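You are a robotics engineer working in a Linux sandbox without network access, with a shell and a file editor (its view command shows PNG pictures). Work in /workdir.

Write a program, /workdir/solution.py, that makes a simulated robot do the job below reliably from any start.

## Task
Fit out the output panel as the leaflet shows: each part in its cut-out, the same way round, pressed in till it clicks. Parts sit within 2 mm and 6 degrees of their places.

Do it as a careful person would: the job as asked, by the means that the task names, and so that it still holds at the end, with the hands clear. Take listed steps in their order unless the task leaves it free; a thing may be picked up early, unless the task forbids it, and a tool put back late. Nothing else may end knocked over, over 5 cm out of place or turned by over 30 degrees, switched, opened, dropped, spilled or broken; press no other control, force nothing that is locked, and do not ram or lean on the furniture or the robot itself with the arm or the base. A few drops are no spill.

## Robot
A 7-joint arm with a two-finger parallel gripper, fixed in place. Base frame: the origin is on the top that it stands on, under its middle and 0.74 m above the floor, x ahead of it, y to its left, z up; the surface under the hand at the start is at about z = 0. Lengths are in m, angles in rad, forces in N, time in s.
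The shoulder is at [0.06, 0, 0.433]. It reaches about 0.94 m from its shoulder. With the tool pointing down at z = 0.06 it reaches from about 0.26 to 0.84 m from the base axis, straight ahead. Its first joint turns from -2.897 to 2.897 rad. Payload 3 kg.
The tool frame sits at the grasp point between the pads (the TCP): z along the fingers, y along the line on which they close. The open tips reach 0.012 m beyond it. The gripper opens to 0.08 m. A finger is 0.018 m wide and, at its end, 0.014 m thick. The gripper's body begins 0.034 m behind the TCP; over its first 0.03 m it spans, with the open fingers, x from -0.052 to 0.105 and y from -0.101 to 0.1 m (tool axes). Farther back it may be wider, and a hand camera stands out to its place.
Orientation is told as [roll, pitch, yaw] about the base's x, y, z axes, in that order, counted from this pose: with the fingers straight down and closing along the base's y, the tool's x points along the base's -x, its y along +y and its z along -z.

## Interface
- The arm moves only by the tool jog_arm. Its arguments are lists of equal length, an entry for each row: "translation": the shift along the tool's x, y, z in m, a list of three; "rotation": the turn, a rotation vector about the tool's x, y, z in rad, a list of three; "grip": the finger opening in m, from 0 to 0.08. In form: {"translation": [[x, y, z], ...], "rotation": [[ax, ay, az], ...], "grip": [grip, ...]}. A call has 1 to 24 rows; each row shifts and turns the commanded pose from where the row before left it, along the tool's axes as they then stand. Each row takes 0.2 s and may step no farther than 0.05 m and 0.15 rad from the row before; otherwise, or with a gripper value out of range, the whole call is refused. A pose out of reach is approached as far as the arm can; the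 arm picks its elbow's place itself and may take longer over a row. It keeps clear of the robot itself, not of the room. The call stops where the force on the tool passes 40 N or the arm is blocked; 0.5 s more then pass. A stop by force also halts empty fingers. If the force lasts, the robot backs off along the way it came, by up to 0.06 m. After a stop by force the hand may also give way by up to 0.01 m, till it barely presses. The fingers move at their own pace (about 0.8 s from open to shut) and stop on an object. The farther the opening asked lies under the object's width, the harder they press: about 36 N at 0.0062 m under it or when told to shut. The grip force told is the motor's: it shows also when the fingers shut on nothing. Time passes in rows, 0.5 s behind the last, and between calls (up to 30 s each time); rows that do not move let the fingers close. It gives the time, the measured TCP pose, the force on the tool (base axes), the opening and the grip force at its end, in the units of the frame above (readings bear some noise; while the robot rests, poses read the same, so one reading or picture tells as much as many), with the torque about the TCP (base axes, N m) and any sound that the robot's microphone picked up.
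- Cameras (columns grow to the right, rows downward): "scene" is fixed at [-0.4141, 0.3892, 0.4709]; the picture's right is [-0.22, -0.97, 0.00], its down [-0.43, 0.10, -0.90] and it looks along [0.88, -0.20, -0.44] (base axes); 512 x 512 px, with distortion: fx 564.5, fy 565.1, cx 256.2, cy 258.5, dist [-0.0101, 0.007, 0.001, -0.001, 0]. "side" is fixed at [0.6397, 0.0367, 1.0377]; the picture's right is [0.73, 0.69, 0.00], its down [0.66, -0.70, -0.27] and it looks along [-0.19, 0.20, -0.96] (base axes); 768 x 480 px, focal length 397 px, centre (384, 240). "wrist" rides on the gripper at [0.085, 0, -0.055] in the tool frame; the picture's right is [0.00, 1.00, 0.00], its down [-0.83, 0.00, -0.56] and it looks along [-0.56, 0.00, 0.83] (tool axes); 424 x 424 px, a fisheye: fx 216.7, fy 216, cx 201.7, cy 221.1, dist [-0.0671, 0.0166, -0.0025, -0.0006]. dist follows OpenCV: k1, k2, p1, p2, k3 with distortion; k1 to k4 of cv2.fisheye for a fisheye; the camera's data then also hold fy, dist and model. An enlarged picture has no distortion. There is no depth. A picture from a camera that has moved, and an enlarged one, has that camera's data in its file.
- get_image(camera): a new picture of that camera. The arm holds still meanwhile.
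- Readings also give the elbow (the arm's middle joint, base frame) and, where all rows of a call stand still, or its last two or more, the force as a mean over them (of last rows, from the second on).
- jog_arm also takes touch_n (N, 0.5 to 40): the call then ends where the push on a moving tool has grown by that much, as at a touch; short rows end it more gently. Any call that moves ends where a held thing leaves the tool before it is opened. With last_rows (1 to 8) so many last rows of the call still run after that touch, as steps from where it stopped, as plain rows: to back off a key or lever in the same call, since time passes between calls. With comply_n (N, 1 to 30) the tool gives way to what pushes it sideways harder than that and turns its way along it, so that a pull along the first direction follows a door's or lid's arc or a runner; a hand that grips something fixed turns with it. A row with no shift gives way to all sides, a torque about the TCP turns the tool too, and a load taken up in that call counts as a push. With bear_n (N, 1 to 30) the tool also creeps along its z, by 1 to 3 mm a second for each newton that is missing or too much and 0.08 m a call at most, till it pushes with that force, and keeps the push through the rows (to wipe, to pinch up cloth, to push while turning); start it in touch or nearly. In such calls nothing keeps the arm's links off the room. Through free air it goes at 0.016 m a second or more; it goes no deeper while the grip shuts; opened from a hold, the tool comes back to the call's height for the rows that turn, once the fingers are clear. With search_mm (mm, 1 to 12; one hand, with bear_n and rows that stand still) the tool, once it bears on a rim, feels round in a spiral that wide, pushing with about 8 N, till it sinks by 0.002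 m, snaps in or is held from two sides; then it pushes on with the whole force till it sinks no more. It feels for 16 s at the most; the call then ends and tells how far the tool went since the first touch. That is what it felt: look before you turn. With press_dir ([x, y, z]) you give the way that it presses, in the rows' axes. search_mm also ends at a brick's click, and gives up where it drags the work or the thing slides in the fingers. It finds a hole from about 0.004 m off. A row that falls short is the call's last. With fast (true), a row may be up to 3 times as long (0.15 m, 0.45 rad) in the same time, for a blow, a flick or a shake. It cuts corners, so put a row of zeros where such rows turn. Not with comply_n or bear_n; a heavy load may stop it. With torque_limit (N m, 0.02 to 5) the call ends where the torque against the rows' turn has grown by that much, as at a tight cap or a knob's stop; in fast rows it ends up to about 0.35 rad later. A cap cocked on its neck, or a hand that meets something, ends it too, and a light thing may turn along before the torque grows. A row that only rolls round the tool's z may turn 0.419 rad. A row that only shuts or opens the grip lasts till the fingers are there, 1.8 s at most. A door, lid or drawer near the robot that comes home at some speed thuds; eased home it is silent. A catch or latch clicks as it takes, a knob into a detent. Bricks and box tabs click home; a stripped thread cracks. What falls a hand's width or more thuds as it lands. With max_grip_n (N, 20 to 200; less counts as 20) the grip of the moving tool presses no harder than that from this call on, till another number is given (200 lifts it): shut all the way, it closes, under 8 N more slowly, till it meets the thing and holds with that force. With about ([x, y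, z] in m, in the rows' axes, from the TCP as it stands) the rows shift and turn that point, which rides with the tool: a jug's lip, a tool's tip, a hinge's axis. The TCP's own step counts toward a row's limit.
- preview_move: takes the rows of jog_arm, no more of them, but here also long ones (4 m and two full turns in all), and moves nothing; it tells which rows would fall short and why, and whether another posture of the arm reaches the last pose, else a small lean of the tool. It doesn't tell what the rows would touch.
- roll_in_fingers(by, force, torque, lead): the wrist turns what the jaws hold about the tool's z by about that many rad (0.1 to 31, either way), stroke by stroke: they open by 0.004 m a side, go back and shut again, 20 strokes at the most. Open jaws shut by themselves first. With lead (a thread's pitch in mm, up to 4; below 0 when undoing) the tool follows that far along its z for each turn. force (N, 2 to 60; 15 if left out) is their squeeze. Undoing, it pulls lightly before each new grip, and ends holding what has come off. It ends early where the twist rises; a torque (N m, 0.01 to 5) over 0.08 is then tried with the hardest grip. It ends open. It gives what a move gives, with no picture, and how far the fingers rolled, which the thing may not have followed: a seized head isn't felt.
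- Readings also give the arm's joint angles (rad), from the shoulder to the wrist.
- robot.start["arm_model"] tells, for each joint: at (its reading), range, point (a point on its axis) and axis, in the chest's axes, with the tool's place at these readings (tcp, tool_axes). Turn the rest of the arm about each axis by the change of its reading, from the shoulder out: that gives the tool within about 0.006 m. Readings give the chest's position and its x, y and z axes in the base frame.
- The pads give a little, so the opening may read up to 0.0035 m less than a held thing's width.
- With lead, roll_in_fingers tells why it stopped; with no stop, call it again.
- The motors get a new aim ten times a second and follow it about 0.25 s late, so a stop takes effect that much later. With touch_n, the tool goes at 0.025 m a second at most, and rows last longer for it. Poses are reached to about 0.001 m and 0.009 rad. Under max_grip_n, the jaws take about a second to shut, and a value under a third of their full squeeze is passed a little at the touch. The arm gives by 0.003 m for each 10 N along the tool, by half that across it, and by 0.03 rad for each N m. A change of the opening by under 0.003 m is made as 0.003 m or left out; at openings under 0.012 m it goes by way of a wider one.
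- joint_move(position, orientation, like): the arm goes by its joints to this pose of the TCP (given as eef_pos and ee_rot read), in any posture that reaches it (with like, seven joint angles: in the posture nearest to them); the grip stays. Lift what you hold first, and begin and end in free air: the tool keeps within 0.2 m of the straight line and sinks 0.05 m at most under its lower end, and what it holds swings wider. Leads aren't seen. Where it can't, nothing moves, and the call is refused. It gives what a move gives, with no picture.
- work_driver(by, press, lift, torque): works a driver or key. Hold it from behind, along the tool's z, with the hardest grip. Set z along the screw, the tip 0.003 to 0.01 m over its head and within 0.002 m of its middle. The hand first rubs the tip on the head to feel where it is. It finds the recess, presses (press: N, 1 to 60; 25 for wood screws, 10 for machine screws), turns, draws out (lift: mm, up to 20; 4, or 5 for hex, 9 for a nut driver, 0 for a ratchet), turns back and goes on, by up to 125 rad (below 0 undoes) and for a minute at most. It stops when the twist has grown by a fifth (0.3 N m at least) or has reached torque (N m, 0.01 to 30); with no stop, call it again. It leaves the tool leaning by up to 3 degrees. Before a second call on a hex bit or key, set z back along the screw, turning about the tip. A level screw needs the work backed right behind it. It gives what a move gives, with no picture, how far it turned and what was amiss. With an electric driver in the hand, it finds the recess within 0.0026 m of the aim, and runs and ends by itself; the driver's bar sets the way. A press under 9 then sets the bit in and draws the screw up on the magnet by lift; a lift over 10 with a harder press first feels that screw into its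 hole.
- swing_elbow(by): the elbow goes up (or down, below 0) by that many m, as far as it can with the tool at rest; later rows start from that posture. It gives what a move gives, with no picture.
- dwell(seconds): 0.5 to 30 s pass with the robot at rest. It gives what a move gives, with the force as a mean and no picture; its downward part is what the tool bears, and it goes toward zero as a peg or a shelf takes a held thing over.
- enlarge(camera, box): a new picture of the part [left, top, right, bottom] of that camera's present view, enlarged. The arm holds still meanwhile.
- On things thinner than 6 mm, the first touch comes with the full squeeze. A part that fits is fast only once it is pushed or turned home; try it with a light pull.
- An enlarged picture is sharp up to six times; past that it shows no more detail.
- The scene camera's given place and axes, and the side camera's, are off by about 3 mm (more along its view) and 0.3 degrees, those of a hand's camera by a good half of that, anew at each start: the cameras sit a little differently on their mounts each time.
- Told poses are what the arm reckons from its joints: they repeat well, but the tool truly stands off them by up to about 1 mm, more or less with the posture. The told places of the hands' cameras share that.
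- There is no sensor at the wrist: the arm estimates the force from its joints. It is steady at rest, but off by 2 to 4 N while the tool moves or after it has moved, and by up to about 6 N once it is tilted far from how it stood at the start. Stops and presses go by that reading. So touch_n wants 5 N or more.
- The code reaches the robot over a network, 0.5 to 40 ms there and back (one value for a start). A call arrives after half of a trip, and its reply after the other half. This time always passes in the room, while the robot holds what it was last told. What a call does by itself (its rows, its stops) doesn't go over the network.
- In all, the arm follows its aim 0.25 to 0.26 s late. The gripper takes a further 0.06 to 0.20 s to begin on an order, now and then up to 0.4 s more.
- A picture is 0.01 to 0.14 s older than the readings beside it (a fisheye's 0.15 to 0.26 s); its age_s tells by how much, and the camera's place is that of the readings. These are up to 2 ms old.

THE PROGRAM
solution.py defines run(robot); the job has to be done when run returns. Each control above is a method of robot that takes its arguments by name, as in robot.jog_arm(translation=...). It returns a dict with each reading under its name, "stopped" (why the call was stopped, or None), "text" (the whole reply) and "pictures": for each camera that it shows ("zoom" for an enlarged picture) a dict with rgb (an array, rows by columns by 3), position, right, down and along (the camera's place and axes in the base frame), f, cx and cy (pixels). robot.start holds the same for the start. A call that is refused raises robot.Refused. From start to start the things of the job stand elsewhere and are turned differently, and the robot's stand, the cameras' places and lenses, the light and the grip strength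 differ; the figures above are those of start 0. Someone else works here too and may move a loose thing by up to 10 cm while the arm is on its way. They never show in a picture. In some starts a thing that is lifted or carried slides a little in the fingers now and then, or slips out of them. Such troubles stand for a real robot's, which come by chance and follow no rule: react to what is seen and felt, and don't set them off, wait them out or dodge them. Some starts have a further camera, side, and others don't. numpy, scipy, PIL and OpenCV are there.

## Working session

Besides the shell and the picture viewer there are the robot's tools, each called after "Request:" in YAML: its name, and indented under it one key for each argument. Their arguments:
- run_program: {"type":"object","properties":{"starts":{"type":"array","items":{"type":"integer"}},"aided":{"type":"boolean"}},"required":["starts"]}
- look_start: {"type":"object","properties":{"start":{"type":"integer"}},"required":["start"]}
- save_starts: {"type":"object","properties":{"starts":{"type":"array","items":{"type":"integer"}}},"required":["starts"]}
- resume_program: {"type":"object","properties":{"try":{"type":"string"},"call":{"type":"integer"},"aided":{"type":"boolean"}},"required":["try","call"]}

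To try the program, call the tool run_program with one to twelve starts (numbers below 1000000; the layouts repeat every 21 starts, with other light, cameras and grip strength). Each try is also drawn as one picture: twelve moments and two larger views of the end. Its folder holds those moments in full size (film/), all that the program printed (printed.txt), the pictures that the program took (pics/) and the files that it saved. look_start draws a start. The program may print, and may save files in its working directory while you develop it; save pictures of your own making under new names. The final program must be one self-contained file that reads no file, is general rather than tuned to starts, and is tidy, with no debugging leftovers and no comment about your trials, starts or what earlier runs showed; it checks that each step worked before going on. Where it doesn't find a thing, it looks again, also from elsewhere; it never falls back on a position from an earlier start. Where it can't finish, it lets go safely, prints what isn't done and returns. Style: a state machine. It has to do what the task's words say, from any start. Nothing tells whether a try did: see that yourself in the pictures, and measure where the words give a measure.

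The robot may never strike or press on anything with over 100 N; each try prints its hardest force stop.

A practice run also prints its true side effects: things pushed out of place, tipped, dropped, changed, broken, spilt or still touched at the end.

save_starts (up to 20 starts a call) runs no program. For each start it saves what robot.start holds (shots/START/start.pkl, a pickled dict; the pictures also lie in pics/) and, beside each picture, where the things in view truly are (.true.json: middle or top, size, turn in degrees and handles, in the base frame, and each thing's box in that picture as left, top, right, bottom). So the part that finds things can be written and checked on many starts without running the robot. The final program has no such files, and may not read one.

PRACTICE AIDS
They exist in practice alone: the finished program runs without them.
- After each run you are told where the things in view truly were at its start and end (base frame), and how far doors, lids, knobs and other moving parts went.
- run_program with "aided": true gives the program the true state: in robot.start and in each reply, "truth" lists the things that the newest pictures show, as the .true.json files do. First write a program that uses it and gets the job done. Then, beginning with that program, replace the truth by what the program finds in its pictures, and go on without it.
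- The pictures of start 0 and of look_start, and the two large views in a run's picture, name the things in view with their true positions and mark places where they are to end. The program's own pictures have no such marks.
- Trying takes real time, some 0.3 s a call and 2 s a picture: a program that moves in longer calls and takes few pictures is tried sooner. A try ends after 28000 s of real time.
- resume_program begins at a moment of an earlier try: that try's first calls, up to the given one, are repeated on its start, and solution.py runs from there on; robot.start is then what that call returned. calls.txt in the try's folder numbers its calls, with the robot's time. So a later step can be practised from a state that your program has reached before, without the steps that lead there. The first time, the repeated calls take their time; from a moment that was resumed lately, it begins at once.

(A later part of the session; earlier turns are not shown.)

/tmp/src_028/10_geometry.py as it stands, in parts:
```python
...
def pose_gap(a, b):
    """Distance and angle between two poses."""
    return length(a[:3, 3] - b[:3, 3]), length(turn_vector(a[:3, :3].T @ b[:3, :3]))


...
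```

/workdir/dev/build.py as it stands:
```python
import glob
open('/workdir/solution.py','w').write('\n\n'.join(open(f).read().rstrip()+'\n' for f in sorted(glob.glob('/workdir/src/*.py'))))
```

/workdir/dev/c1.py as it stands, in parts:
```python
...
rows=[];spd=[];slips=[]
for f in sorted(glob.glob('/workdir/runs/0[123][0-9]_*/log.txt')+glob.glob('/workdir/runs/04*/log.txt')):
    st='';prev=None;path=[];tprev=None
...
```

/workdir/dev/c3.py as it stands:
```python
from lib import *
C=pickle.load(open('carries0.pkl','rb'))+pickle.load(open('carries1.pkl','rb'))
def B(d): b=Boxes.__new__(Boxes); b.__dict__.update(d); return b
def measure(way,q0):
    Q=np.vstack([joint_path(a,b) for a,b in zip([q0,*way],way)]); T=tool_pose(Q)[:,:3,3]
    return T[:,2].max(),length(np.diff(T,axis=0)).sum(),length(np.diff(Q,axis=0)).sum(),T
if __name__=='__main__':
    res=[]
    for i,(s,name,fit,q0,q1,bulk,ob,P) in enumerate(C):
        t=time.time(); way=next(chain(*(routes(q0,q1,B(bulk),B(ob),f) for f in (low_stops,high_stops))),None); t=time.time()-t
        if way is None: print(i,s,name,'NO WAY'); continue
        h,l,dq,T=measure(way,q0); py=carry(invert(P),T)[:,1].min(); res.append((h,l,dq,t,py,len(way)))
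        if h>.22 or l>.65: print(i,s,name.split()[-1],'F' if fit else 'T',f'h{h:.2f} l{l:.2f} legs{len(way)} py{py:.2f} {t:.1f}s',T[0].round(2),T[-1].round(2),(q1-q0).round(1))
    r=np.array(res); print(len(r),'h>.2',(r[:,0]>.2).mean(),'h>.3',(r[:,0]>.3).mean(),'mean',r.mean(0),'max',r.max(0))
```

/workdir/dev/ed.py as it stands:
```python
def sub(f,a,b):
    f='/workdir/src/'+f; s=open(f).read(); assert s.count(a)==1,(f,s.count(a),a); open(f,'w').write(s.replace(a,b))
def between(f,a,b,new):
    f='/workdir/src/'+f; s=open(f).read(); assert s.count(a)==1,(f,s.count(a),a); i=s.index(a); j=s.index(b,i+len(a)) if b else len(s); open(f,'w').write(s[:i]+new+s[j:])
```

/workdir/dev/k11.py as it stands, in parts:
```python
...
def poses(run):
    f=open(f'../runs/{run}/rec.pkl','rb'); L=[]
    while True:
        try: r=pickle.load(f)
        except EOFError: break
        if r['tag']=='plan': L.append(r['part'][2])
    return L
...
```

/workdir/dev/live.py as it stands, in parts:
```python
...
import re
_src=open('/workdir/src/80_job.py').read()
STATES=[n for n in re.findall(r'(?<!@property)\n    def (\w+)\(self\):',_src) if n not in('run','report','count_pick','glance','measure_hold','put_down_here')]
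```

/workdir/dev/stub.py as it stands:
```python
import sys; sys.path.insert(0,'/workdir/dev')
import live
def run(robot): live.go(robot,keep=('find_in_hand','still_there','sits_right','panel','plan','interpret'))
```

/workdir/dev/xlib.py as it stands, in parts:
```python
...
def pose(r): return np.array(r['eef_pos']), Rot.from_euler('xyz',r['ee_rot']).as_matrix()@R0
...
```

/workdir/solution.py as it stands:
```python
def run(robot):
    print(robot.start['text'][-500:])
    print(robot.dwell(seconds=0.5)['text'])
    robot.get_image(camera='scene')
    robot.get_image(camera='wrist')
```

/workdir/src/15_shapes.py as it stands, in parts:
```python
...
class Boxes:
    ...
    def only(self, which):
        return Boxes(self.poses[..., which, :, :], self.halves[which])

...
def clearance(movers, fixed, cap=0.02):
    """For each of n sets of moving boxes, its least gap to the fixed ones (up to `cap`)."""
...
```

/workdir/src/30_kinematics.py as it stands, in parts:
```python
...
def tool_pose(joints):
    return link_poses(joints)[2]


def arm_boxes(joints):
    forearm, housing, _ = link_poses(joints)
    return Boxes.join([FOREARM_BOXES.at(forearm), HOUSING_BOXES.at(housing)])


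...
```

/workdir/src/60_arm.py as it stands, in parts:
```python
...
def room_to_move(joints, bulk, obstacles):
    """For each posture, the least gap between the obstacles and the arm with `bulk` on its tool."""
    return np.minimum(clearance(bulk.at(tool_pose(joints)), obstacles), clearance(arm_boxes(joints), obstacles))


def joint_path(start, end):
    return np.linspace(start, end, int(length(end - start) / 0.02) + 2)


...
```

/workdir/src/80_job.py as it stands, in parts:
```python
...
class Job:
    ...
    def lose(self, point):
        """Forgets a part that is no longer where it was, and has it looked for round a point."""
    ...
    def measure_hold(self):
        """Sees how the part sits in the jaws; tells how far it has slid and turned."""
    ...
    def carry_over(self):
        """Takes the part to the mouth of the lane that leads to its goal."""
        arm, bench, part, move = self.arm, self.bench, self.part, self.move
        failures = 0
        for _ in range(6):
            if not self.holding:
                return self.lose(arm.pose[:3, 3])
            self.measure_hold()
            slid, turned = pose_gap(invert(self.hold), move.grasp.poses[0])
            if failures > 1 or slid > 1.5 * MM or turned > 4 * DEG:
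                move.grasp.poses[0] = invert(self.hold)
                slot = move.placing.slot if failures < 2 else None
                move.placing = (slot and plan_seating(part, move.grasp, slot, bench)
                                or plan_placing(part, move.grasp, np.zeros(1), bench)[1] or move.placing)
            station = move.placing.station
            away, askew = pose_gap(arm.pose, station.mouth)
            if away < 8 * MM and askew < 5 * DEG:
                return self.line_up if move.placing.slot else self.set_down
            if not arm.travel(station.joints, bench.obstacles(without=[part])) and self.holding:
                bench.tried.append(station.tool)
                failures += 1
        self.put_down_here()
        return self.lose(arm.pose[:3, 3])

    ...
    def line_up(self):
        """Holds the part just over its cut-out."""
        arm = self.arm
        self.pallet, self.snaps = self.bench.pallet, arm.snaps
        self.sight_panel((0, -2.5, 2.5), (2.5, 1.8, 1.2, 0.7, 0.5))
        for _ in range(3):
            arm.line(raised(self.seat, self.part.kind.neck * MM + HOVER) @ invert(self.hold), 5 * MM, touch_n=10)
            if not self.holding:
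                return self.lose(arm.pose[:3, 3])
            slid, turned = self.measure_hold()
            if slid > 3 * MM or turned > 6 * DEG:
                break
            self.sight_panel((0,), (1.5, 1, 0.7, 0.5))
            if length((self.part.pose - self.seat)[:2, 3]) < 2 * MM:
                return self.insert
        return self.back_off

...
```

View /workdir/v/a.png

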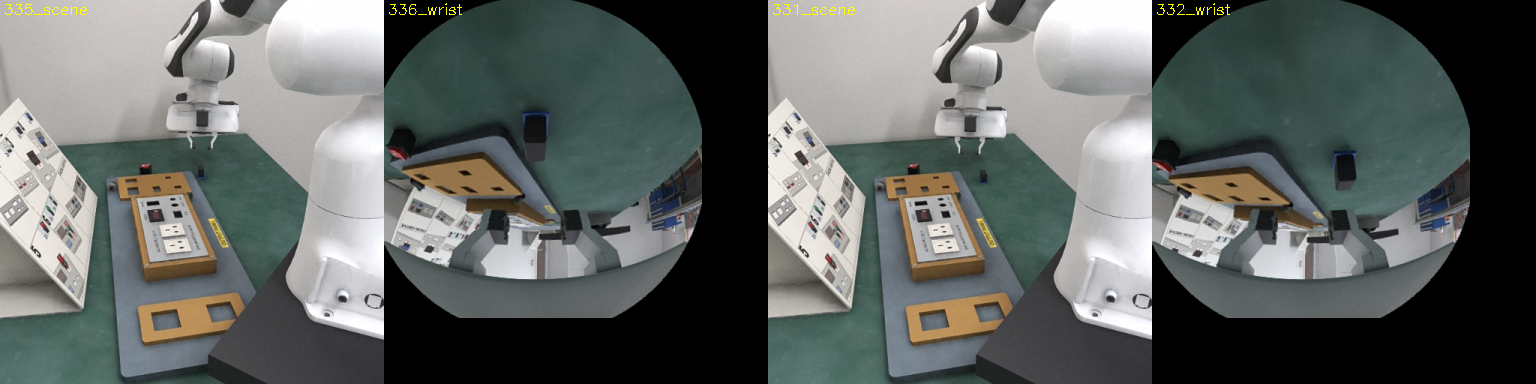

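```bash
cd /workdir/dev && export OMP_NUM_THREADS=1 OPENBLAS_NUM_THREADS=1 && python - <<'E'
from ed import *
sub('80_job.py','''            if not self.holding:
                return self.lose(arm.pose[:3, 3])
            self.measure_hold()
            slid, turned = pose_gap(invert''','''            self.measure_hold()
            if not self.holding:
                return self.lose(arm.pose[:3, 3])
            slid, turned = pose_gap(invert''')
sub('80_job.py','''            if not self.holding:
                return self.lose(arm.pose[:3, 3])
            slid, turned = self.measure_hold()
''','''            slid, turned = self.measure_hold()
            if not self.holding:
                return self.lose(arm.pose[:3, 3])
''')
E
cat > c4.py <<'E'
from c3 import *
s,name,fit,q0,q1,bulk,ob,P=C[205]
print(fit,q0,q1,tool_pose(np.array([q0,q1]))[:,:3,2:], room_to_move(np.array([q0,q1]),B(bulk),B(ob)))
ob=B(ob); bulk=B(bulk)
for i in range(len(ob.halves)):
    c=clearance(bulk.at(tool_pose(q0[None])),ob.only([i]))[0],clearance(arm_boxes(q0[None]),ob.only([i]))[0]
    if min(c)<0.02: print(i,ob.poses[i,:3,3],ob.halves[i],c)
E
python c4.py; grep -n "def find_in_hand" -A48 ../src/55_recognition.py
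```

```text
False [ 1.501  0.571 -0.303  2.411 -0.414  0.325 -0.786] [-0.041  0.587 -0.047  2.273 -0.     0.596 -0.085] [[[ 0.232  0.249]
  [-0.204  0.402]
  [-0.951  0.082]]

 [[-0.309  0.508]
  [ 0.    -0.046]
  [-0.951  0.081]]] [0.015 0.02 ]
19 [0.524 0.413 0.133] [0.213 0.154 0.007] (np.float64(0.015129770506922888), np.float64(0.02))
330:def find_in_hand(view, part, likely, bench):
331-    """The pose of a held part, at one of the `likely` poses or slid from there, and its edge support.
332-
333-    One picture tells little of distance and slant, so a change in them has to earn its place.
334-    """
335-    kind, across, pads = part.kind, view.tool[:3, 1], carry(view.tool, 4 * MM * Z)
336-    sight = unit(np.cross(across, np.cross(pads - view.eye, across)))
337-    axes = np.c_[np.cross(across, sight), across, sight]
338-
339-    def refined(guess, turns):
340-        return fit_edges([view], kind.shape, guess, (2.5, 1.5, 1, 0.6), (), (1, 1, 0, turns, turns, turns), axes)
341-
342-    def change(a, b):
343-        """How far the part has moved level and upright between two poses, and how far it has turned."""
344-        moved = carry(b @ invert(a), pads) - pads
345-        return length(moved[:2]), abs(moved[2]), angle_between(a[:3, 2], b[:3, 2]) if kind.round else pose_gap(a, b)[1]
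346-
347-    def merit(fit):
348-        return fit[1] - min(np.dot(change(pose, fit[0]), [0.035 / MM, 0.012 / MM, 0.009 / DEG]) for pose in likely)
349-
350-    slides = np.arange(-14, 15, 2) * MM
351-    aside, away, swing = grid(slides, slides, np.arange(-36, 37, 9) * DEG).T
352-    steps = np.c_[np.c_[aside, 0 * aside, away] @ axes.T, np.outer(swing, across)]
353-    poses = nudge(likely[0], steps, pads)
354-    area = skin_of(kind, 400).borne_out(poses, [Evidence(view, bench, without=[part])])
355-    guesses = [*likely, *raised(likely[0], -np.arange(2, 11, 2) * MM)]
356-    for _ in range(5):
357-        guesses.append(poses[area.argmax()])
358-        area[length((steps - steps[area.argmax()]) * [1, 1, 1, 0.025, 0.025, 0.025]) < 5 * MM] = -np.inf
359-    fits = [refined(guess, turns) for guess in guesses for turns in (0, 1)]
360-    leader = max(fits, key=merit)[0]
361-    fits += [refined(shift(away * MM * sight) @ leader, turns) for away in (-4, -2, 2, 4) for turns in (0, 1)]
362-    pose, support = max(fits, key=merit)
363-    polished = fit_edges([view], kind.shape, pose, (1, 0.7, 0.5))
364-    return polished if np.all(np.less(change(pose, polished[0]), (1.2 * MM, 1.2 * MM, 2.5 * DEG))) else (pose, support)
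```

```bash
cd /workdir/dev && export OMP_NUM_THREADS=1 OPENBLAS_NUM_THREADS=1 && cat >> c4.py <<'E'
ends=np.array([q0,q1])
for f in (low_stops,high_stops):
    st,_=f(ends); r=room_to_move(st,bulk,ob)
    a=[room_to_move(joint_path(q0,x),bulk,ob).min() for x in st]; b=[room_to_move(joint_path(q1,x),bulk,ob).min() for x in st]
    for x,rr,aa,bb in zip(st,r,a,b):
        if aa>0.005: print(f.__name__,tool_pose(x)[:3,3],round(rr,3),round(aa,4),round(bb,4))
E
python c4.py
```

```text
False [ 1.501  0.571 -0.303  2.411 -0.414  0.325 -0.786] [-0.041  0.587 -0.047  2.273 -0.     0.596 -0.085] [[[ 0.232  0.249]
  [-0.204  0.402]
  [-0.951  0.082]]

 [[-0.309  0.508]
  [ 0.    -0.046]
  [-0.951  0.081]]] [0.015 0.02 ]
19 [0.524 0.413 0.133] [0.213 0.154 0.007] (np.float64(0.015129770506922888), np.float64(0.02))
low_stops [0.218 0.351 0.12 ] 0.018 0.0063 -0.0112
```

```bash
cd /workdir && python dev/build.py && python dev/lint.py && cp solution.py dev/built_057.py && cp dev/stub.py solution.py
```

```text
undefined []
```

Request:
run_program:
  starts: [186,187,189,191,192,193,197,199,200,201,203,206]

```text
start 186: the program ran to its end; ended at 1136 s after 897 calls; force stops 0; side effects: none; picture: runs/057_start186/film.png
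truly, at the start (base frame, m): mains outlet middle [0.332, 0.098, 0.028], turned 85.0 degrees; mains outlet middle [0.17, 0.217, 0.028], turned -143.0 degrees; volt meter middle [0.856, 0.035, 0.024], turned -20.0 degrees; charging module middle [0.869, 0.209, 0.015], turned 116.0 degrees; rocker switch middle [0.795, 0.195, 0.031], turned 0.0 degrees; reset breaker middle [0.759, 0.244, 0.024], turned -105.0 degrees; pilot lamp middle [0.839, 0.106, 0.022], turned 141.0 degrees; output panel middle [0.505, 0.14, 0.042], turned 0.0 degrees
truly, at the end (base frame, m): mains outlet middle [0.415, 0.138, 0.038], turned 0.0 degrees; mains outlet middle [0.473, 0.138, 0.038], turned 0.0 degrees; volt meter middle [0.541, 0.162, 0.039], turned 0.0 degrees; charging module middle [0.541, 0.114, 0.037], turned -179.0 degrees; rocker switch middle [0.603, 0.16, 0.041], turned -1.0 degrees; reset breaker middle [0.585, 0.113, 0.04], turned 5.0 degrees; pilot lamp middle [0.614, 0.113, 0.041], turned -127.0 degrees; output panel middle [0.505, 0.14, 0.042], turned 0.0 degrees; output panel pallet middle [0.505, 0.14, 0.023], turned 0.0 degrees; panel leaflet middle [0.536, 0.381, 0.133], turned 0.0 degrees
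Fitted: mains outlet
Fitted: mains outlet
Fitted: volt meter
Fitted: charging module
Fitted: rocker switch
Fitted: pilot lamp
Fitted: reset breaker
All parts are fitted.
outF0 outF0 metT32 metF1 modT180 lamT86 slid(1,-0,32|0.5) swiT1 LOSE@carry_over PINCH modT179 modT179 modT84 modF0 swiT84 swiF1 lamT85 lamF2 breT85 slid(2,0,2|0.2) LOSE@carry_over breT84 breF1 real=1376

start 187: the program ran to its end; ended at 913 s after 754 calls; force stops 0; side effects: none; picture: runs/057_start187/film.png
truly, at the start (base frame, m): mains outlet middle [0.223, 0.257, 0.028], turned 150.0 degrees; mains outlet middle [0.188, 0.171, 0.028], turned -59.0 degrees; volt meter middle [0.773, 0.258, 0.014], turned -74.0 degrees; charging module middle [0.666, 0.174, 0.023], turned -173.0 degrees; rocker switch middle [0.731, 0.427, 0.017], turned 87.0 degrees; reset breaker middle [0.758, 0.35, 0.01], turned -29.0 degrees; pilot lamp middle [0.565, 0.158, 0.008], turned 82.0 degrees; output panel middle [0.405, 0.29, 0.042], turned 0.0 degrees; output panel pallet middle [0.405, 0.29, 0.023], turned 0.0 degrees; panel leaflet middle [0.407, 0.566, 0.133], turned -3.0 degrees
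truly, at the end (base frame, m): mains outlet middle [0.315, 0.287, 0.038], turned 0.0 degrees; mains outlet middle [0.373, 0.287, 0.038], turned 0.0 degrees; volt meter middle [0.441, 0.311, 0.039], turned 0.0 degrees; charging module middle [0.441, 0.263, 0.037], turned 1.0 degrees; rocker switch middle [0.503, 0.309, 0.041], turned 0.0 degrees; reset breaker middle [0.485, 0.262, 0.04], turned 148.0 degrees; pilot lamp middle [0.514, 0.262, 0.041], turned -88.0 degrees; output panel middle [0.405, 0.289, 0.042], turned 0.0 degrees; output panel pallet middle [0.405, 0.29, 0.023], turned 0.0 degrees; panel leaflet middle [0.407, 0.566, 0.133], turned -3.0 degrees
Fitted: mains outlet
Fitted: mains outlet
Fitted: volt meter
Fitted: charging module
Fitted: rocker switch
Fitted: pilot lamp
Fitted: reset breaker
All parts are fitted.
outF0 outT0 outF0 metT82 metT82 metF1 modT80 modF0 swiF0 lamT85 slid(-2,1,14|0.9) lamT85 slid(-1,0,8|0.9) slid(-2,0,4|0.9) lamF1 breT84 breT84 breF1 real=1166

start 189: the program ran to its end; ended at 833 s after 717 calls; force stops 0; side effects: none; picture: runs/057_start189/film.png
truly, at the start (base frame, m): mains outlet middle [0.049, 0.336, 0.023], turned 165.0 degrees; mains outlet middle [0.272, 0.14, 0.021], turned 101.0 degrees; volt meter middle [0.773, 0.179, 0.014], turned 67.0 degrees; charging module middle [0.639, 0.173, 0.024], turned -24.0 degrees; rocker switch middle [0.695, 0.345, 0.031], turned 0.0 degrees; reset breaker middle [0.623, 0.423, 0.017], turned 23.0 degrees; pilot lamp middle [0.732, 0.393, 0.022], turned 16.0 degrees; output panel middle [0.405, 0.29, 0.042], turned 0.0 degrees; output panel pallet middle [0.405, 0.29, 0.023], turned 0.0 degrees; panel leaflet middle [0.362, 0.572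, 0.133], turned -2.0 degrees
truly, at the end (base frame, m): mains outlet middle [0.315, 0.288, 0.038], turned 0.0 degrees; mains outlet middle [0.373, 0.288, 0.038], turned 0.0 degrees; volt meter middle [0.441, 0.312, 0.039], turned 0.0 degrees; charging module middle [0.441, 0.264, 0.037], turned -180.0 degrees; rocker switch middle [0.503, 0.31, 0.041], turned 0.0 degrees; reset breaker middle [0.485, 0.263, 0.04], turned -114.0 degrees; pilot lamp middle [0.514, 0.263, 0.041], turned -164.0 degrees; output panel middle [0.405, 0.29, 0.042], turned 0.0 degrees; output panel pallet middle [0.405, 0.29, 0.023], turned 0.0 degrees; panel leaflet middle [0.362, 0.572, 0.133], turned -2.0 degrees
Fitted: mains outlet
Fitted: mains outlet
Fitted: volt meter
Fitted: charging module
Fitted: rocker switch
Fitted: pilot lamp
Fitted: reset breaker
All parts are fitted.
outT39 outF0 LOSE@inspect outF0 metT82 metF1 modT90 modF0 swiF1 lamT85 slid(-3,2,15|0.9) lamF2 breT54 breF1 real=1075

start 191: the program ran to its end; ended at 969 s after 820 calls; force stops 0; side effects: none; picture: runs/057_start191/film.png
truly, at the start (base frame, m): mains outlet middle [0.271, 0.097, 0.028], turned 138.0 degrees; mains outlet middle [0.247, -0.042, 0.028], turned -45.0 degrees; volt meter middle [0.654, -0.308, 0.027], turned -45.0 degrees; charging module middle [0.597, -0.53, 0.015], turned -20.0 degrees; rocker switch middle [0.766, -0.393, 0.014], turned -63.0 degrees; reset breaker middle [0.499, -0.348, 0.024], turned 131.0 degrees; pilot lamp middle [0.682, -0.473, 0.008], turned -85.0 degrees; panel leaflet middle [0.634, 0.016, 0.133], turned -49.0 degrees; output panel middle [0.456, -0.187, 0.042], turned -45.0 degrees; output panel pallet middle [0.456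, -0.187, 0.023], turned -45.0 degrees
truly, at the end (base frame, m): mains outlet middle [0.432, -0.166, 0.038], turned -45.0 degrees; mains outlet middle [0.391, -0.125, 0.038], turned -45.0 degrees; volt meter middle [0.497, -0.197, 0.039], turned -45.0 degrees; charging module middle [0.463, -0.231, 0.037], turned 134.0 degrees; rocker switch middle [0.539, -0.243, 0.041], turned -45.0 degrees; reset breaker middle [0.493, -0.263, 0.04], turned 178.0 degrees; pilot lamp middle [0.514, -0.284, 0.041], turned 51.0 degrees; output panel middle [0.456, -0.187, 0.042], turned -45.0 degrees; output panel pallet middle [0.456, -0.187, 0.023], turned -45.0 degrees; panel leaflet middle [0.634, 0.016, 0.133], turned -49.0 degrees
Fitted: mains outlet
Fitted: mains outlet
Fitted: volt meter
Fitted: charging module
Fitted: rocker switch
Fitted: pilot lamp
Fitted: reset breaker
All parts are fitted.
outF0 outF0 metF1 modT180 modT84 slid(3,0,0|0.2) LOSE@carry_over modT84 LOSE@carry_over modT84 modF0 swiT170 slid(1,2,7|0.9) swiT84 swiF0 lamT86 lamT86 slid(0,0,8|0.9) lamF1 breT84 slid(-2,1,23|0.8) breF0 real=1219

start 192: the program ran to its end; ended at 851 s after 725 calls; force stops 0; side effects: none; picture: runs/057_start192/film.png
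truly, at the start (base frame, m): mains outlet middle [0.2, 0.373, 0.023], turned -56.0 degrees; mains outlet middle [0.121, 0.277, 0.028], turned 179.0 degrees; volt meter middle [0.74, 0.11, 0.023], turned 98.0 degrees; charging module middle [0.818, 0.205, 0.015], turned 89.0 degrees; rocker switch middle [0.628, 0.128, 0.026], turned 66.0 degrees; reset breaker middle [0.681, 0.052, 0.01], turned -62.0 degrees; pilot lamp middle [0.804, 0.142, 0.015], turned -78.0 degrees; panel leaflet middle [0.538, 0.495, 0.133], turned 4.0 degrees; output panel middle [0.455, 0.24, 0.042], turned 0.0 degrees; output panel pallet middle [0.455, 0.24, 0.023], turned 0.0 degrees
truly, at the end (base frame, m): mains outlet middle [0.423, 0.238, 0.038], turned 0.0 degrees; mains outlet middle [0.365, 0.238, 0.038], turned 0.0 degrees; volt meter middle [0.491, 0.262, 0.039], turned 0.0 degrees; charging module middle [0.49, 0.214, 0.037], turned -180.0 degrees; rocker switch middle [0.553, 0.26, 0.041], turned 0.0 degrees; reset breaker middle [0.535, 0.213, 0.04], turned -136.0 degrees; pilot lamp middle [0.564, 0.213, 0.041], turned -99.0 degrees; output panel middle [0.455, 0.24, 0.042], turned 0.0 degrees; output panel pallet middle [0.455, 0.24, 0.023], turned 0.0 degrees; panel leaflet middle [0.538, 0.495, 0.133], turned 4.0 degrees
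Fitted: mains outlet
Fitted: mains outlet
Fitted: volt meter
Fitted: charging module
Fitted: rocker switch
Fitted: pilot lamp
Fitted: reset breaker
All parts are fitted.
outF0 outT24 slid(3,4,1|1.0) outF0 metT33 metF0 modT180 modT84 modF0 swiT85 slid(-0,5,1|1.0) swiF0 lamT49 slid(2,-2,1|0.9) lamF2 breT82 breF1 real=1121

start 193: the program ran to its end; ended at 815 s after 707 calls; force stops 0; side effects: none; picture: runs/057_start193/film.png
truly, at the start (base frame, m): mains outlet middle [0.296, -0.054, 0.028], turned -67.0 degrees; mains outlet middle [0.283, 0.064, 0.028], turned -45.0 degrees; volt meter middle [0.815, -0.278, 0.014], turned -115.0 degrees; charging module middle [0.736, -0.162, 0.024], turned -82.0 degrees; rocker switch middle [0.735, -0.247, 0.031], turned -45.0 degrees; reset breaker middle [0.582, -0.224, 0.024], turned -134.0 degrees; pilot lamp middle [0.585, -0.364, 0.008], turned -126.0 degrees; output panel middle [0.491, -0.081, 0.042], turned -45.0 degrees; output panel pallet middle [0.491, -0.081, 0.023], turned -45.0 degrees; panel leaflet middle [0.734, 0.06, 0.133], turned -44.0 degrees
truly, at the end (base frame, m): mains outlet middle [0.467, -0.06, 0.038], turned -45.0 degrees; mains outlet middle [0.426, -0.018, 0.038], turned -45.0 degrees; volt meter middle [0.532, -0.091, 0.039], turned -45.0 degrees; charging module middle [0.498, -0.124, 0.037], turned 135.0 degrees; rocker switch middle [0.575, -0.136, 0.041], turned -45.0 degrees; reset breaker middle [0.529, -0.156, 0.04], turned 139.0 degrees; pilot lamp middle [0.549, -0.177, 0.041], turned -62.0 degrees; output panel middle [0.491, -0.081, 0.042], turned -45.0 degrees; output panel pallet middle [0.491, -0.081, 0.023], turned -45.0 degrees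; panel leaflet middle [0.734, 0.06, 0.133], turned -44.0 degrees
Fitted: mains outlet
Fitted: mains outlet
Fitted: volt meter
Fitted: charging module
Fitted: rocker switch
Fitted: pilot lamp
Fitted: reset breaker
All parts are fitted.
outF0 outF0 metT83 metT83 metF1 modT83 modF0 swiF1 lamT85 slid(0,0,16|0.9) lamT85 lamF0 breT84 breF0 real=1069

start 197: the program ran to its end; ended at 846 s after 733 calls; force stops 0; side effects: none; picture: runs/057_start197/film.png
truly, at the start (base frame, m): mains outlet middle [0.326, 0.121, 0.028], turned -158.0 degrees; mains outlet middle [0.348, -0.006, 0.021], turned 169.0 degrees; volt meter middle [0.75, 0.273, 0.022], turned -46.0 degrees; charging module middle [0.676, 0.098, 0.024], turned 85.0 degrees; rocker switch middle [0.863, 0.158, 0.017], turned 31.0 degrees; reset breaker middle [0.665, -0.046, 0.01], turned 102.0 degrees; pilot lamp middle [0.793, -0.03, 0.008], turned 52.0 degrees
truly, at the end (base frame, m): mains outlet middle [0.415, 0.138, 0.038], turned 0.0 degrees; mains outlet middle [0.473, 0.138, 0.038], turned 0.0 degrees; volt meter middle [0.541, 0.162, 0.039], turned 0.0 degrees; charging module middle [0.541, 0.114, 0.037], turned -179.0 degrees; rocker switch middle [0.603, 0.16, 0.041], turned 0.0 degrees; reset breaker middle [0.585, 0.113, 0.04], turned 25.0 degrees; pilot lamp middle [0.614, 0.113, 0.041], turned 173.0 degrees; output panel middle [0.505, 0.14, 0.042], turned 0.0 degrees; output panel pallet middle [0.505, 0.14, 0.023], turned 0.0 degrees; panel leaflet middle [0.474, 0.394, 0.133], turned 1.0 degrees
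Fitted: mains outlet
Fitted: mains outlet
Fitted: volt meter
Fitted: charging module
Fitted: rocker switch
Fitted: pilot lamp
Fitted: reset breaker
All parts are fitted.
outF0 outT82 outF0 metT26 slid(-0,1,7|0.8) metF1 modT83 modF0 swiT133 swiT85 swiF0 lamT86 lamF1 breT84 breF1 real=1105

start 199: the program ran to its end; ended at 874 s after 732 calls; force stops 0; side effects: none; picture: runs/057_start199/film.png
truly, at the start (base frame, m): mains outlet middle [0.19, 0.403, 0.028], turned -152.0 degrees; mains outlet middle [0.234, 0.179, 0.028], turned -100.0 degrees; volt meter middle [0.71, 0.421, 0.022], turned 89.0 degrees; charging module middle [0.665, 0.174, 0.024], turned 147.0 degrees; rocker switch middle [0.818, 0.265, 0.015], turned -1.0 degrees; reset breaker middle [0.807, 0.16, 0.01], turned -53.0 degrees; pilot lamp middle [0.63, 0.257, 0.022], turned 166.0 degrees; output panel middle [0.455, 0.29, 0.042], turned 0.0 degrees; output panel pallet middle [0.455, 0.29, 0.023], turned 0.0 degrees; panel leaflet middle [0.435, 0.561, 0.133], turned 2.0 degrees
truly, at the end (base frame, m): mains outlet middle [0.365, 0.288, 0.038], turned 0.0 degrees; mains outlet middle [0.423, 0.288, 0.038], turned 0.0 degrees; volt meter middle [0.491, 0.312, 0.039], turned 0.0 degrees; charging module middle [0.491, 0.264, 0.037], turned -180.0 degrees; rocker switch middle [0.553, 0.31, 0.041], turned 0.0 degrees; reset breaker middle [0.535, 0.263, 0.04], turned -167.0 degrees; pilot lamp middle [0.564, 0.263, 0.041], turned -135.0 degrees; output panel middle [0.455, 0.29, 0.042], turned 0.0 degrees; output panel pallet middle [0.455, 0.29, 0.023], turned 0.0 degrees; panel leaflet middle [0.435, 0.561, 0.133], turned 2.0 degrees
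Fitted: mains outlet
Fitted: mains outlet
Fitted: volt meter
Fitted: charging module
Fitted: rocker switch
Fitted: pilot lamp
Fitted: reset breaker
All parts are fitted.
outF0 outF0 metT32 metF1 modT83 modF0 swiT84 swiT85 swiF0 lamT86 lamT86 lamF1 breT85 slid(0,0,16|0.9) breF1 real=1128

start 200: the program ran to its end; ended at 1024 s after 875 calls; force stops 0; side effects: none; picture: runs/057_start200/film.png
truly, at the start (base frame, m): mains outlet middle [0.237, 0.282, 0.028], turned 92.0 degrees; mains outlet middle [0.21, 0.174, 0.028], turned 80.0 degrees; volt meter middle [0.64, 0.405, 0.027], turned -39.0 degrees; charging module middle [0.57, 0.227, 0.024], turned -11.0 degrees; rocker switch middle [0.63, 0.143, 0.015], turned -93.0 degrees; reset breaker middle [0.561, 0.279, 0.024], turned -164.0 degrees; pilot lamp middle [0.712, 0.172, 0.021], turned -170.0 degrees; output panel middle [0.405, 0.29, 0.042], turned 0.0 degrees; output panel pallet middle [0.405, 0.29, 0.023], turned 0.0 degrees
truly, at the end (base frame, m): mains outlet middle [0.373, 0.288, 0.038], turned 0.0 degrees; mains outlet middle [0.315, 0.288, 0.038], turned 0.0 degrees; volt meter middle [0.441, 0.312, 0.039], turned 0.0 degrees; charging module middle [0.441, 0.264, 0.037], turned 0.0 degrees; rocker switch middle [0.503, 0.31, 0.041], turned 0.0 degrees; reset breaker middle [0.485, 0.263, 0.04], turned -59.0 degrees; pilot lamp middle [0.514, 0.263, 0.041], turned -152.0 degrees; output panel middle [0.405, 0.29, 0.042], turned 0.0 degrees; output panel pallet middle [0.405, 0.29, 0.023], turned 0.0 degrees; panel leaflet middle [0.355, 0.54, 0.133], turned 0.0 degrees
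Fitted: mains outlet
Fitted: mains outlet
Fitted: volt meter
Fitted: charging module
Fitted: rocker switch
Fitted: pilot lamp
Fitted: reset breaker
All parts are fitted.
outT0 outF0 outF0 metF1 modT83 WITHDRAW modT83 WITHDRAW modT83 WITHDRAW modT84 WITHDRAW modT83 WITHDRAW modT84 WITHDRAW modT84 WITHDRAW modT84 LOSE@carry_over modT84 modF0 swiT84 slid(4,4,9|0.9) swiF0 lamT80 slid(-3,3,0|0.8) lamF2 breT84 slid(-2,4,6|0.9) breT84 breF1 real=1236

start 201: the program ran to its end; ended at 876 s after 755 calls; force stops 0; side effects: none; picture: runs/057_start201/film.png
truly, at the start (base frame, m): mains outlet middle [0.019, 0.326, 0.028], turned 3.0 degrees; mains outlet middle [0.171, 0.157, 0.024], turned -38.0 degrees; volt meter middle [0.694, 0.362, 0.027], turned -96.0 degrees; charging module middle [0.705, 0.272, 0.019], turned 157.0 degrees; rocker switch middle [0.621, 0.147, 0.014], turned -111.0 degrees; reset breaker middle [0.512, 0.263, 0.024], turned -178.0 degrees; pilot lamp middle [0.63, 0.42, 0.015], turned -19.0 degrees; output panel middle [0.355, 0.29, 0.042], turned 0.0 degrees; panel leaflet middle [0.337, 0.562, 0.133], turned 4.0 degrees; output panel pallet middle [0.355, 0.29, 0.023], turned 0.0 degrees
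truly, at the end (base frame, m): mains outlet middle [0.265, 0.288, 0.038], turned 0.0 degrees; mains outlet middle [0.323, 0.288, 0.038], turned 0.0 degrees; volt meter middle [0.391, 0.312, 0.039], turned 0.0 degrees; charging module middle [0.391, 0.264, 0.037], turned 180.0 degrees; rocker switch middle [0.453, 0.31, 0.041], turned 0.0 degrees; reset breaker middle [0.435, 0.263, 0.04], turned -113.0 degrees; pilot lamp middle [0.464, 0.263, 0.041], turned -98.0 degrees; output panel middle [0.355, 0.29, 0.042], turned 0.0 degrees; output panel pallet middle [0.355, 0.29, 0.023], turned 0.0 degrees; panel leaflet middle [0.337, 0.562, 0.133], turned 4.0 degrees
Fitted: mains outlet
Fitted: mains outlet
Fitted: volt meter
Fitted: charging module
Fitted: rocker switch
Fitted: pilot lamp
Fitted: reset breaker
All parts are fitted.
outF0 outT25 slid(-0,-0,7|1.0) outF0 metF1 modT94 modT84 modF0 swiT170 swiT85 swiF0 lamT51 lamF2 breT84 breT84 breF1 real=1144

start 203: the program ran to its end; ended at 857 s after 756 calls; force stops 0; side effects: none; picture: runs/057_start203/film.png
truly, at the start (base frame, m): mains outlet middle [0.233, 0.338, 0.021], turned 22.0 degrees; mains outlet middle [0.306, 0.071, 0.028], turned 77.0 degrees; volt meter middle [0.73, 0.245, 0.027], turned 0.0 degrees; charging module middle [0.747, 0.072, 0.023], turned -2.0 degrees; rocker switch middle [0.768, 0.329, 0.017], turned 88.0 degrees; reset breaker middle [0.805, 0.079, 0.024], turned -55.0 degrees; pilot lamp middle [0.874, 0.195, 0.008], turned -177.0 degrees; panel leaflet middle [0.522, 0.432, 0.133], turned 0.0 degrees; output panel middle [0.505, 0.19, 0.042], turned 0.0 degrees; output panel pallet middle [0.505, 0.19, 0.023], turned 0.0 degrees
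truly, at the end (base frame, m): mains outlet middle [0.473, 0.187, 0.038], turned 0.0 degrees; mains outlet middle [0.415, 0.187, 0.038], turned 0.0 degrees; volt meter middle [0.541, 0.211, 0.039], turned 0.0 degrees; charging module middle [0.541, 0.163, 0.037], turned 179.0 degrees; rocker switch middle [0.603, 0.209, 0.041], turned 0.0 degrees; reset breaker middle [0.585, 0.162, 0.04], turned 146.0 degrees; pilot lamp middle [0.614, 0.162, 0.041], turned 79.0 degrees; output panel middle [0.505, 0.189, 0.042], turned 0.0 degrees; output panel pallet middle [0.505, 0.19, 0.023], turned 0.0 degrees; panel leaflet middle [0.522, 0.432, 0.133], turned 0.0 degrees
Fitted: mains outlet
Fitted: mains outlet
Fitted: volt meter
Fitted: charging module
Fitted: rocker switch
Fitted: pilot lamp
Fitted: reset breaker
All parts are fitted.
outF0 outT82 slid(1,-1,11|0.9) outF0 metF2 modT90 modF0 swiF0 lamT84 lamT86 lamF1 breT84 slid(0,4,1|0.4) LOSE@carry_over breT84 slid(4,2,4|0.3) LOSE@carry_over breT84 breF0 real=1102

start 206: the program ran to its end; ended at 889 s after 731 calls; force stops 0; side effects: none; picture: runs/057_start206/film.png
truly, at the start (base frame, m): mains outlet middle [0.055, 0.335, 0.028], turned 0.0 degrees; mains outlet middle [0.073, 0.408, 0.028], turned -157.0 degrees; volt meter middle [0.675, 0.337, 0.014], turned -116.0 degrees; charging module middle [0.59, 0.435, 0.015], turned -169.0 degrees; rocker switch middle [0.646, 0.158, 0.019], turned -62.0 degrees; reset breaker middle [0.569, 0.159, 0.016], turned -6.0 degrees; pilot lamp middle [0.665, 0.276, 0.008], turned -133.0 degrees; output panel middle [0.305, 0.29, 0.042], turned 0.0 degrees; output panel pallet middle [0.305, 0.29, 0.023], turned 0.0 degrees; panel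 leaflet middle [0.262, 0.568, 0.133], turned -3.0 degrees
truly, at the end (base frame, m): mains outlet middle [0.273, 0.288, 0.038], turned 0.0 degrees; mains outlet middle [0.215, 0.288, 0.038], turned 0.0 degrees; volt meter middle [0.341, 0.312, 0.039], turned 0.0 degrees; charging module middle [0.341, 0.264, 0.037], turned 0.0 degrees; rocker switch middle [0.403, 0.31, 0.041], turned 0.0 degrees; reset breaker middle [0.385, 0.263, 0.04], turned -119.0 degrees; pilot lamp middle [0.414, 0.263, 0.041], turned 168.0 degrees; output panel middle [0.305, 0.29, 0.042], turned 0.0 degrees; output panel pallet middle [0.305, 0.29, 0.023], turned 0.0 degrees; panel leaflet middle [0.262, 0.568, 0.133], turned -3.0 degrees
Fitted: mains outlet
Fitted: mains outlet
Fitted: volt meter
Fitted: charging module
Fitted: rocker switch
Fitted: pilot lamp
Fitted: reset breaker
All parts are fitted.
outF0 outF0 metT82 metF1 modT180 modT84 modF1 swiT40 swiF0 lamT87 lamF1 breT128 breT83 breF0 real=1115
```

```bash
cd /workdir && cp dev/built_057.py solution.py; grep -c REFUSED runs/057*/log.txt; grep "stopped" runs/057*/log.txt | grep -v "touch\|push on" | cut -c1-300 | head -30; cd dev; sed -i "s#glob.glob('/workdir/runs/0\[123\]\[0-9\]_\*/log.txt')+glob.glob('/workdir/runs/04\*/log.txt')#glob.glob('/workdir/runs/'+sys.argv[1]+'*/log.txt')#" c1.py; python c1.py 057
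```

```text
runs/057_start186/log.txt:0
runs/057_start187/log.txt:0
runs/057_start189/log.txt:0
runs/057_start191/log.txt:0
runs/057_start192/log.txt:0
runs/057_start193/log.txt:0
runs/057_start197/log.txt:0
runs/057_start199/log.txt:3
runs/057_start200/log.txt:0
runs/057_start201/log.txt:1
runs/057_start203/log.txt:1
runs/057_start206/log.txt:0
runs/057_start186/log.txt:  #362 joint_move t=469.5 real=591+3.6 {} [0.6819, 0.0298, 0.0856] F=[0.2, -2.0, 1.5] op=0.0054 dq=0.33 q=[0.04, 0.8, 0.01, 1.87, -0.0, 0.47, -1.25] {'stopped': 'the held thing left the tool; the commanded pose is now the measured one'}
runs/057_start186/log.txt:  #770 joint_move t=1000.2 real=1235+2.3 {} [0.7203, 0.0846, 0.0832] F=[1.5, -0.1, 2.3] op=0.0211 dq=0.81 q=[0.25, 0.94, -0.12, 1.55, 0.0, 0.76, -0.65] {'stopped': 'the held thing left the tool; the commanded pose is now the measured one'}
runs/057_start191/log.txt:  #306 joint_move t=362.6 real=450+2.0 {} [0.3431, -0.3101, 0.0856] F=[2.0, 0.4, 0.6] op=0.0 dq=0.53 q=[-0.6, 0.73, -0.36, 2.08, 0.66, 1.19, -0.28] {'stopped': 'the held thing left the tool; the commanded pose is now the measured one'}
runs/057_start191/log.txt:  #348 joint_move t=418.8 real=510+5.4 {} [0.3405, -0.3618, 0.0765] F=[0.0, -1.4, 2.4] op=0.0116 dq=0.72 q=[-1.11, 0.58, 0.16, 2.41, 0.0, 0.23, -0.65] {'stopped': 'the held thing left the tool; the commanded pose is now the measured one'}
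runs/057_start200/log.txt:  #435 joint_move t=520.7 real=611+4.0 {} [0.5159, 0.0865, 0.0771] F=[2.0, 0.8, -0.1] op=0.0134 dq=0.40 q=[0.21, 0.58, -0.03, 2.42, -0.04, 0.15, -1.02] {'stopped': 'the held thing left the tool; the commanded pose is now the measured one'}
170
height [0.12 0.12 0.13 0.13 0.13 0.13] len [0.14 0.19 0.26 0.35 0.4  0.46] direct [0.14 0.19 0.25 0.34] legs [  0 110  52   7   0   1]
high share 0.0 0.0
0 0.2 0 [nan nan nan]
0.2 0.4 13 [0.07 1.24 0.31]
0.4 0.7 16 [0.06 1.53 0.52]
0.7 1.2 18 [0.09 1.89 0.84]
1.2 2 11 [0.16 2.86 1.52]
2 3 5 [0.12 3.68 2.18]
3 6 1 [0.11 5.   3.15]
057_start186 carry_over joint_move [0.682 0.03  0.086]
057_start186 carry_over joint_move [0.72  0.085 0.083]
057_start191 carry_over joint_move [ 0.343 -0.31   0.086]
057_start191 carry_over joint_move [ 0.341 -0.362  0.076]
057_start200 carry_over joint_move [0.516 0.086 0.077]
057_start203 grip jog_arm [0.808 0.053 0.079]
057_start203 grip jog_arm [0.784 0.037 0.056]/workdir/dev/c1.py:26: RuntimeWarning: Mean of empty slice.
  k=(s[:,2]>lo)&(s[:,2]<=hi); print(lo,hi,k.sum(),s[k].mean(0).round(2))
numpy/_core/_methods.py:136: RuntimeWarning: invalid value encountered in divide
  ret = um.true_divide(
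```

```bash
cd /workdir && awk '/== reach.*module/{c++} c>=1 && c<=8' runs/057_start200/log.txt | grep -E "== (reach|withdraw|grip|carry)|move|still_there|line ok|stopped|fit part" | grep -v joint_move | cut -c1-210 | head -90; grep REFUSED runs/057*/log.txt | cut -c1-260
```

```text
== reach real=394 #285 module(164.6,-62.6,23.8 t83)
     move T83 w=36 open=56 at=[ -0. -12.  34.] tw=15 tilt 38->45 lean 0 to [  90. -165.   -0.] cost 10.1+1.2 lane=[-0. -0.  1.]
     fit part n=1 free=110000 d=[ 0.86 -0.13 -0.69  0.   -0.    0.  ] sup=0.82
     still_there True 595/1029
        line ok=True err=[ 0.91 -0.18  0.31  0.3   0.02 -0.07]
        line ok=True err=[0.01 0.42 0.11 0.29 0.11 0.  ]
     fit part n=1 free=110000 d=[-1.75  0.16  1.4  -0.   -0.   -0.  ] sup=0.86
     fit part n=2 free=111000 d=[-0.9   0.1   1.26 -0.   -0.    0.  ] sup=0.85
     still_there True 209/803
== grip real=404 #293 module(164.6,-62.2,23.4 t83)
== withdraw real=406 #294 module(164.6,-62.2,23.4 t83)
        line ok=True err=[ 0.11 -0.27  0.41  0.23  0.11 -0.11]
== reach real=423 #305 module(165.4,-43.7,23.6 t83)
     move T83 w=31 open=59 at=[-0. -9.  4.] tw=15 tilt 37->37 lean 83 to [ 105. -235.    8.] cost 9.2+23.6 lane=[0. 0. 1.]
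     fit part n=1 free=110000 d=[-0.01  0.19 -0.01  0.    0.   -0.  ] sup=0.82
     still_there True 666/1134
        line ok=True err=[ 0.37  0.19  0.27 -0.16 -0.17  0.12]
        line ok=True err=[ 2.47  0.99  2.17  0.07 -0.19  0.  ]
== withdraw real=432 #311 module(165.5,-43.5,23.6 t83)
        line ok=True err=[-0.3   0.28 -0.03 -0.01 -0.07 -0.04]
== reach real=450 #322 module(165.0,-43.6,23.7 t83)
     move T83 w=29 open=66 at=[-10. -12.  15.] tw=46 tilt 0->7 lean 83 to [ 105. -235.    8.] cost 20.7+22.7 lane=[0. 0. 1.]
     fit part n=1 free=110000 d=[ 0.38 -0.17 -0.    0.    0.   -0.  ] sup=0.80
     still_there True 990/1171
        line ok=True err=[ 0.58  0.49 -0.08  0.05  0.02  0.11]
        line ok=True err=[0.29 0.4  0.02 0.05 0.02 0.23]
     fit part n=1 free=110000 d=[-0.05 -0.1   0.    0.    0.   -0.  ] sup=0.83
     fit part n=2 free=111000 d=[ 0.01 -0.05 -0.04  0.    0.   -0.  ] sup=0.81
     still_there True 961/1185
== grip real=460 #330 module(165.4,-43.7,23.7 t83)
== withdraw real=463 #331 module(165.4,-43.7,23.7 t83)
        line ok=True err=[-0.02 -0.01 -0.58  0.05  0.02  0.11]
== reach real=479 #342 module(162.4,-47.2,23.6 t84)
     move T84 w=29 open=66 at=[ -9. -12.  15.] tw=45 tilt 0->6 lean 84 to [ 105. -235.    8.] cost 20.7+22.7 lane=[0. 0. 1.]
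     fit part n=1 free=110000 d=[ 0.01 -0.21 -0.   -0.   -0.   -0.  ] sup=0.79
     still_there True 865/1067
        line ok=True err=[ 0.64  0.75  0.36  0.08 -0.1   0.02]
        line ok=True err=[ 0.35  0.56 -0.14 -0.01 -0.03  0.02]
     fit part n=1 free=110000 d=[-0.37  0.48  0.   -0.   -0.   -0.  ] sup=0.87
     fit part n=2 free=111000 d=[ 0.49  0.1  -0.77  0.    0.   -0.  ] sup=0.77
     still_there True 496/595
== grip real=487 #350 module(161.9,-47.0,24.4 t84)
== withdraw real=489 #351 module(161.9,-47.0,24.4 t84)
        line ok=True err=[-0.4   0.19 -0.94  0.07  0.06  0.02]
== reach real=505 #362 module(159.2,-50.7,23.6 t83)
     move T83 w=29 open=66 at=[-10. -12.  15.] tw=45 tilt 0->7 lean 83 to [ 105. -235.    8.] cost 20.7+22.7 lane=[0. 0. 1.]
     fit part n=1 free=110000 d=[-0.14 -0.22  0.    0.    0.   -0.  ] sup=0.78
     still_there True 1102/1171
        line ok=True err=[0.43 0.77 0.46 0.07 0.05 0.1 ]
        line ok=True err=[ 0.13 -0.12 -0.04  0.07  0.05  0.1 ]
     fit part n=1 free=110000 d=[ 0.12 -0.03 -0.    0.    0.   -0.  ] sup=0.83
     fit part n=2 free=111000 d=[ 0.14 -0.01 -0.09  0.    0.   -0.  ] sup=0.80
     still_there True 1062/1185
== grip real=516 #370 module(159.4,-50.5,23.7 t83)
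== withdraw real=519 #371 module(159.4,-50.5,23.7 t83)
        line ok=True err=[-0.03  0.33  0.36  0.07  0.05  0.1 ]
== reach real=534 #382 module(156.2,-54.1,23.6 t84)
     move T84 w=29 open=57 at=[ -8. -11.  15.] tw=45 tilt 10->12 lean 84 to [  96. -248.    8.] cost 22.6+22.7 lane=[0. 0. 1.]
     fit part n=1 free=110000 d=[ 0.   0.1 -0.   0.   0.   0. ] sup=0.74
     still_there True 621/675
        line ok=True err=[ 0.45  0.28  0.41  0.03 -0.07  0.05]
        line ok=True err=[ 0.26  0.49  0.21  0.03 -0.07  0.05]
     fit part n=1 free=110000 d=[ 0.1   0.07 -0.02  0.   -0.   -0.  ] sup=0.95
     fit part n=2 free=111000 d=[-0.05  0.02  0.09  0.    0.   -0.  ] sup=0.80
     still_there True 57/94
== grip real=543 #390 module(156.3,-54.0,23.6 t84)
== withdraw real=546 #391 module(156.3,-54.0,23.6 t84)
        line ok=True err=[-0.38  0.05  0.01  0.06 -0.11  0.06]
== reach real=560 #402 module(156.3,-58.5,23.7 t84)
     move T84 w=29 open=56 at=[ 6. 11. 15.] tw=45 tilt 20->21 lean 84 to [ 100. -245.    8.] cost 22.6+23.2 lane=[0. 0. 1.]
     fit part n=1 free=110000 d=[ 0.13  0.11  0.05  0.    0.   -0.  ] sup=0.69
     still_there True 1037/1096
        line ok=True err=[ 0.39 -0.29 -0.12 -0.17  0.04 -0.02]
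        line ok=True err=[ 0.2   0.32 -0.42 -0.17  0.04  0.04]
     fit part n=1 free=110000 d=[-0.03 -0.29 -0.01  0.    0.   -0.  ] sup=0.84
     fit part n=2 free=111000 d=[-0.07 -0.21 -0.02  0.    0.   -0.  ] sup=0.76
     still_there True 1054/1157
== grip real=570 #410 module(156.5,-58.5,23.7 t84)
== withdraw real=573 #411 module(156.5,-58.5,23.7 t84)
        line ok=True err=[ 0.01  0.33 -0.02 -0.14 -0.    0.06]
== reach real=589 #422 module(156.3,-63.7,23.3 t84)
     move T84 w=31 open=40 at=[-0. -6. 11.] tw=0 tilt 1->1 lean 84 to [  90. -220.    8.] cost 2.7+23.1 lane=[-0. -0.  1.]
     fit part n=1 free=110000 d=[-0.41 -0.06 -0.01 -0.    0.   -0.  ] sup=0.90
     still_there True 709/833
        line ok=True err=[ 0.55  0.2   0.08 -0.05  0.04  0.15]
        line ok=True err=[ 0.15 -0.14 -0.02 -0.05  0.04  0.15]
     fit part n=1 free=110000 d=[-0.16  0.02 -0.   -0.   -0.   -0.  ] sup=0.92
     fit part n=2 free=111000 d=[ 0.1   0.03 -0.19 -0.   -0.   -0.  ] sup=0.90
     still_there True 326/524
== grip real=601 #430 module(156.6,-63.7,23.5 t84)
runs/057_start199/log.txt:  #150 joint_move REFUSED it found no way there; nothing moved {'position': [0.4231147482976468, 0.28770831859566065, 0.12881403884466167], 'orientation': [0.0001829691769381636, 0.2799977832892344, -1.5682860623795087], 'like': [0.11
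runs/057_start199/log.txt:  #151 joint_move REFUSED it found no way there; nothing moved {'position': [0.3372524786070051, 0.31898238693563113, 0.10965640726555884], 'orientation': [-0.02635993522109198, -0.15896183695294774, 0.7227426180748198], 'like': [0.91
runs/057_start199/log.txt:  #153 joint_move REFUSED it found no way there; nothing moved {'position': [0.3372524786070051, 0.31898238693563113, 0.10965640726555884], 'orientation': [-0.02635993522109198, -0.15896183695294774, 0.7227426180748198], 'like': [0.91
runs/057_start201/log.txt:  #319 joint_move REFUSED it found no way there; nothing moved {'position': [0.48368749826592855, 0.12235058885562264, 0.09056231871120066], 'orientation': [0.0, -0.6108652381980157, 2.748893571891069], 'like': [0.025712361487926768, 
runs/057_start203/log.txt:  #86 joint_move REFUSED it found no way there; nothing moved {'position': [0.4145810918831298, 0.18816134108746485, 0.12600981633601316], 'orientation': [0.0004878101896966593, -0.13903646569231798, -0.0023413759031320892], 'like': [
```

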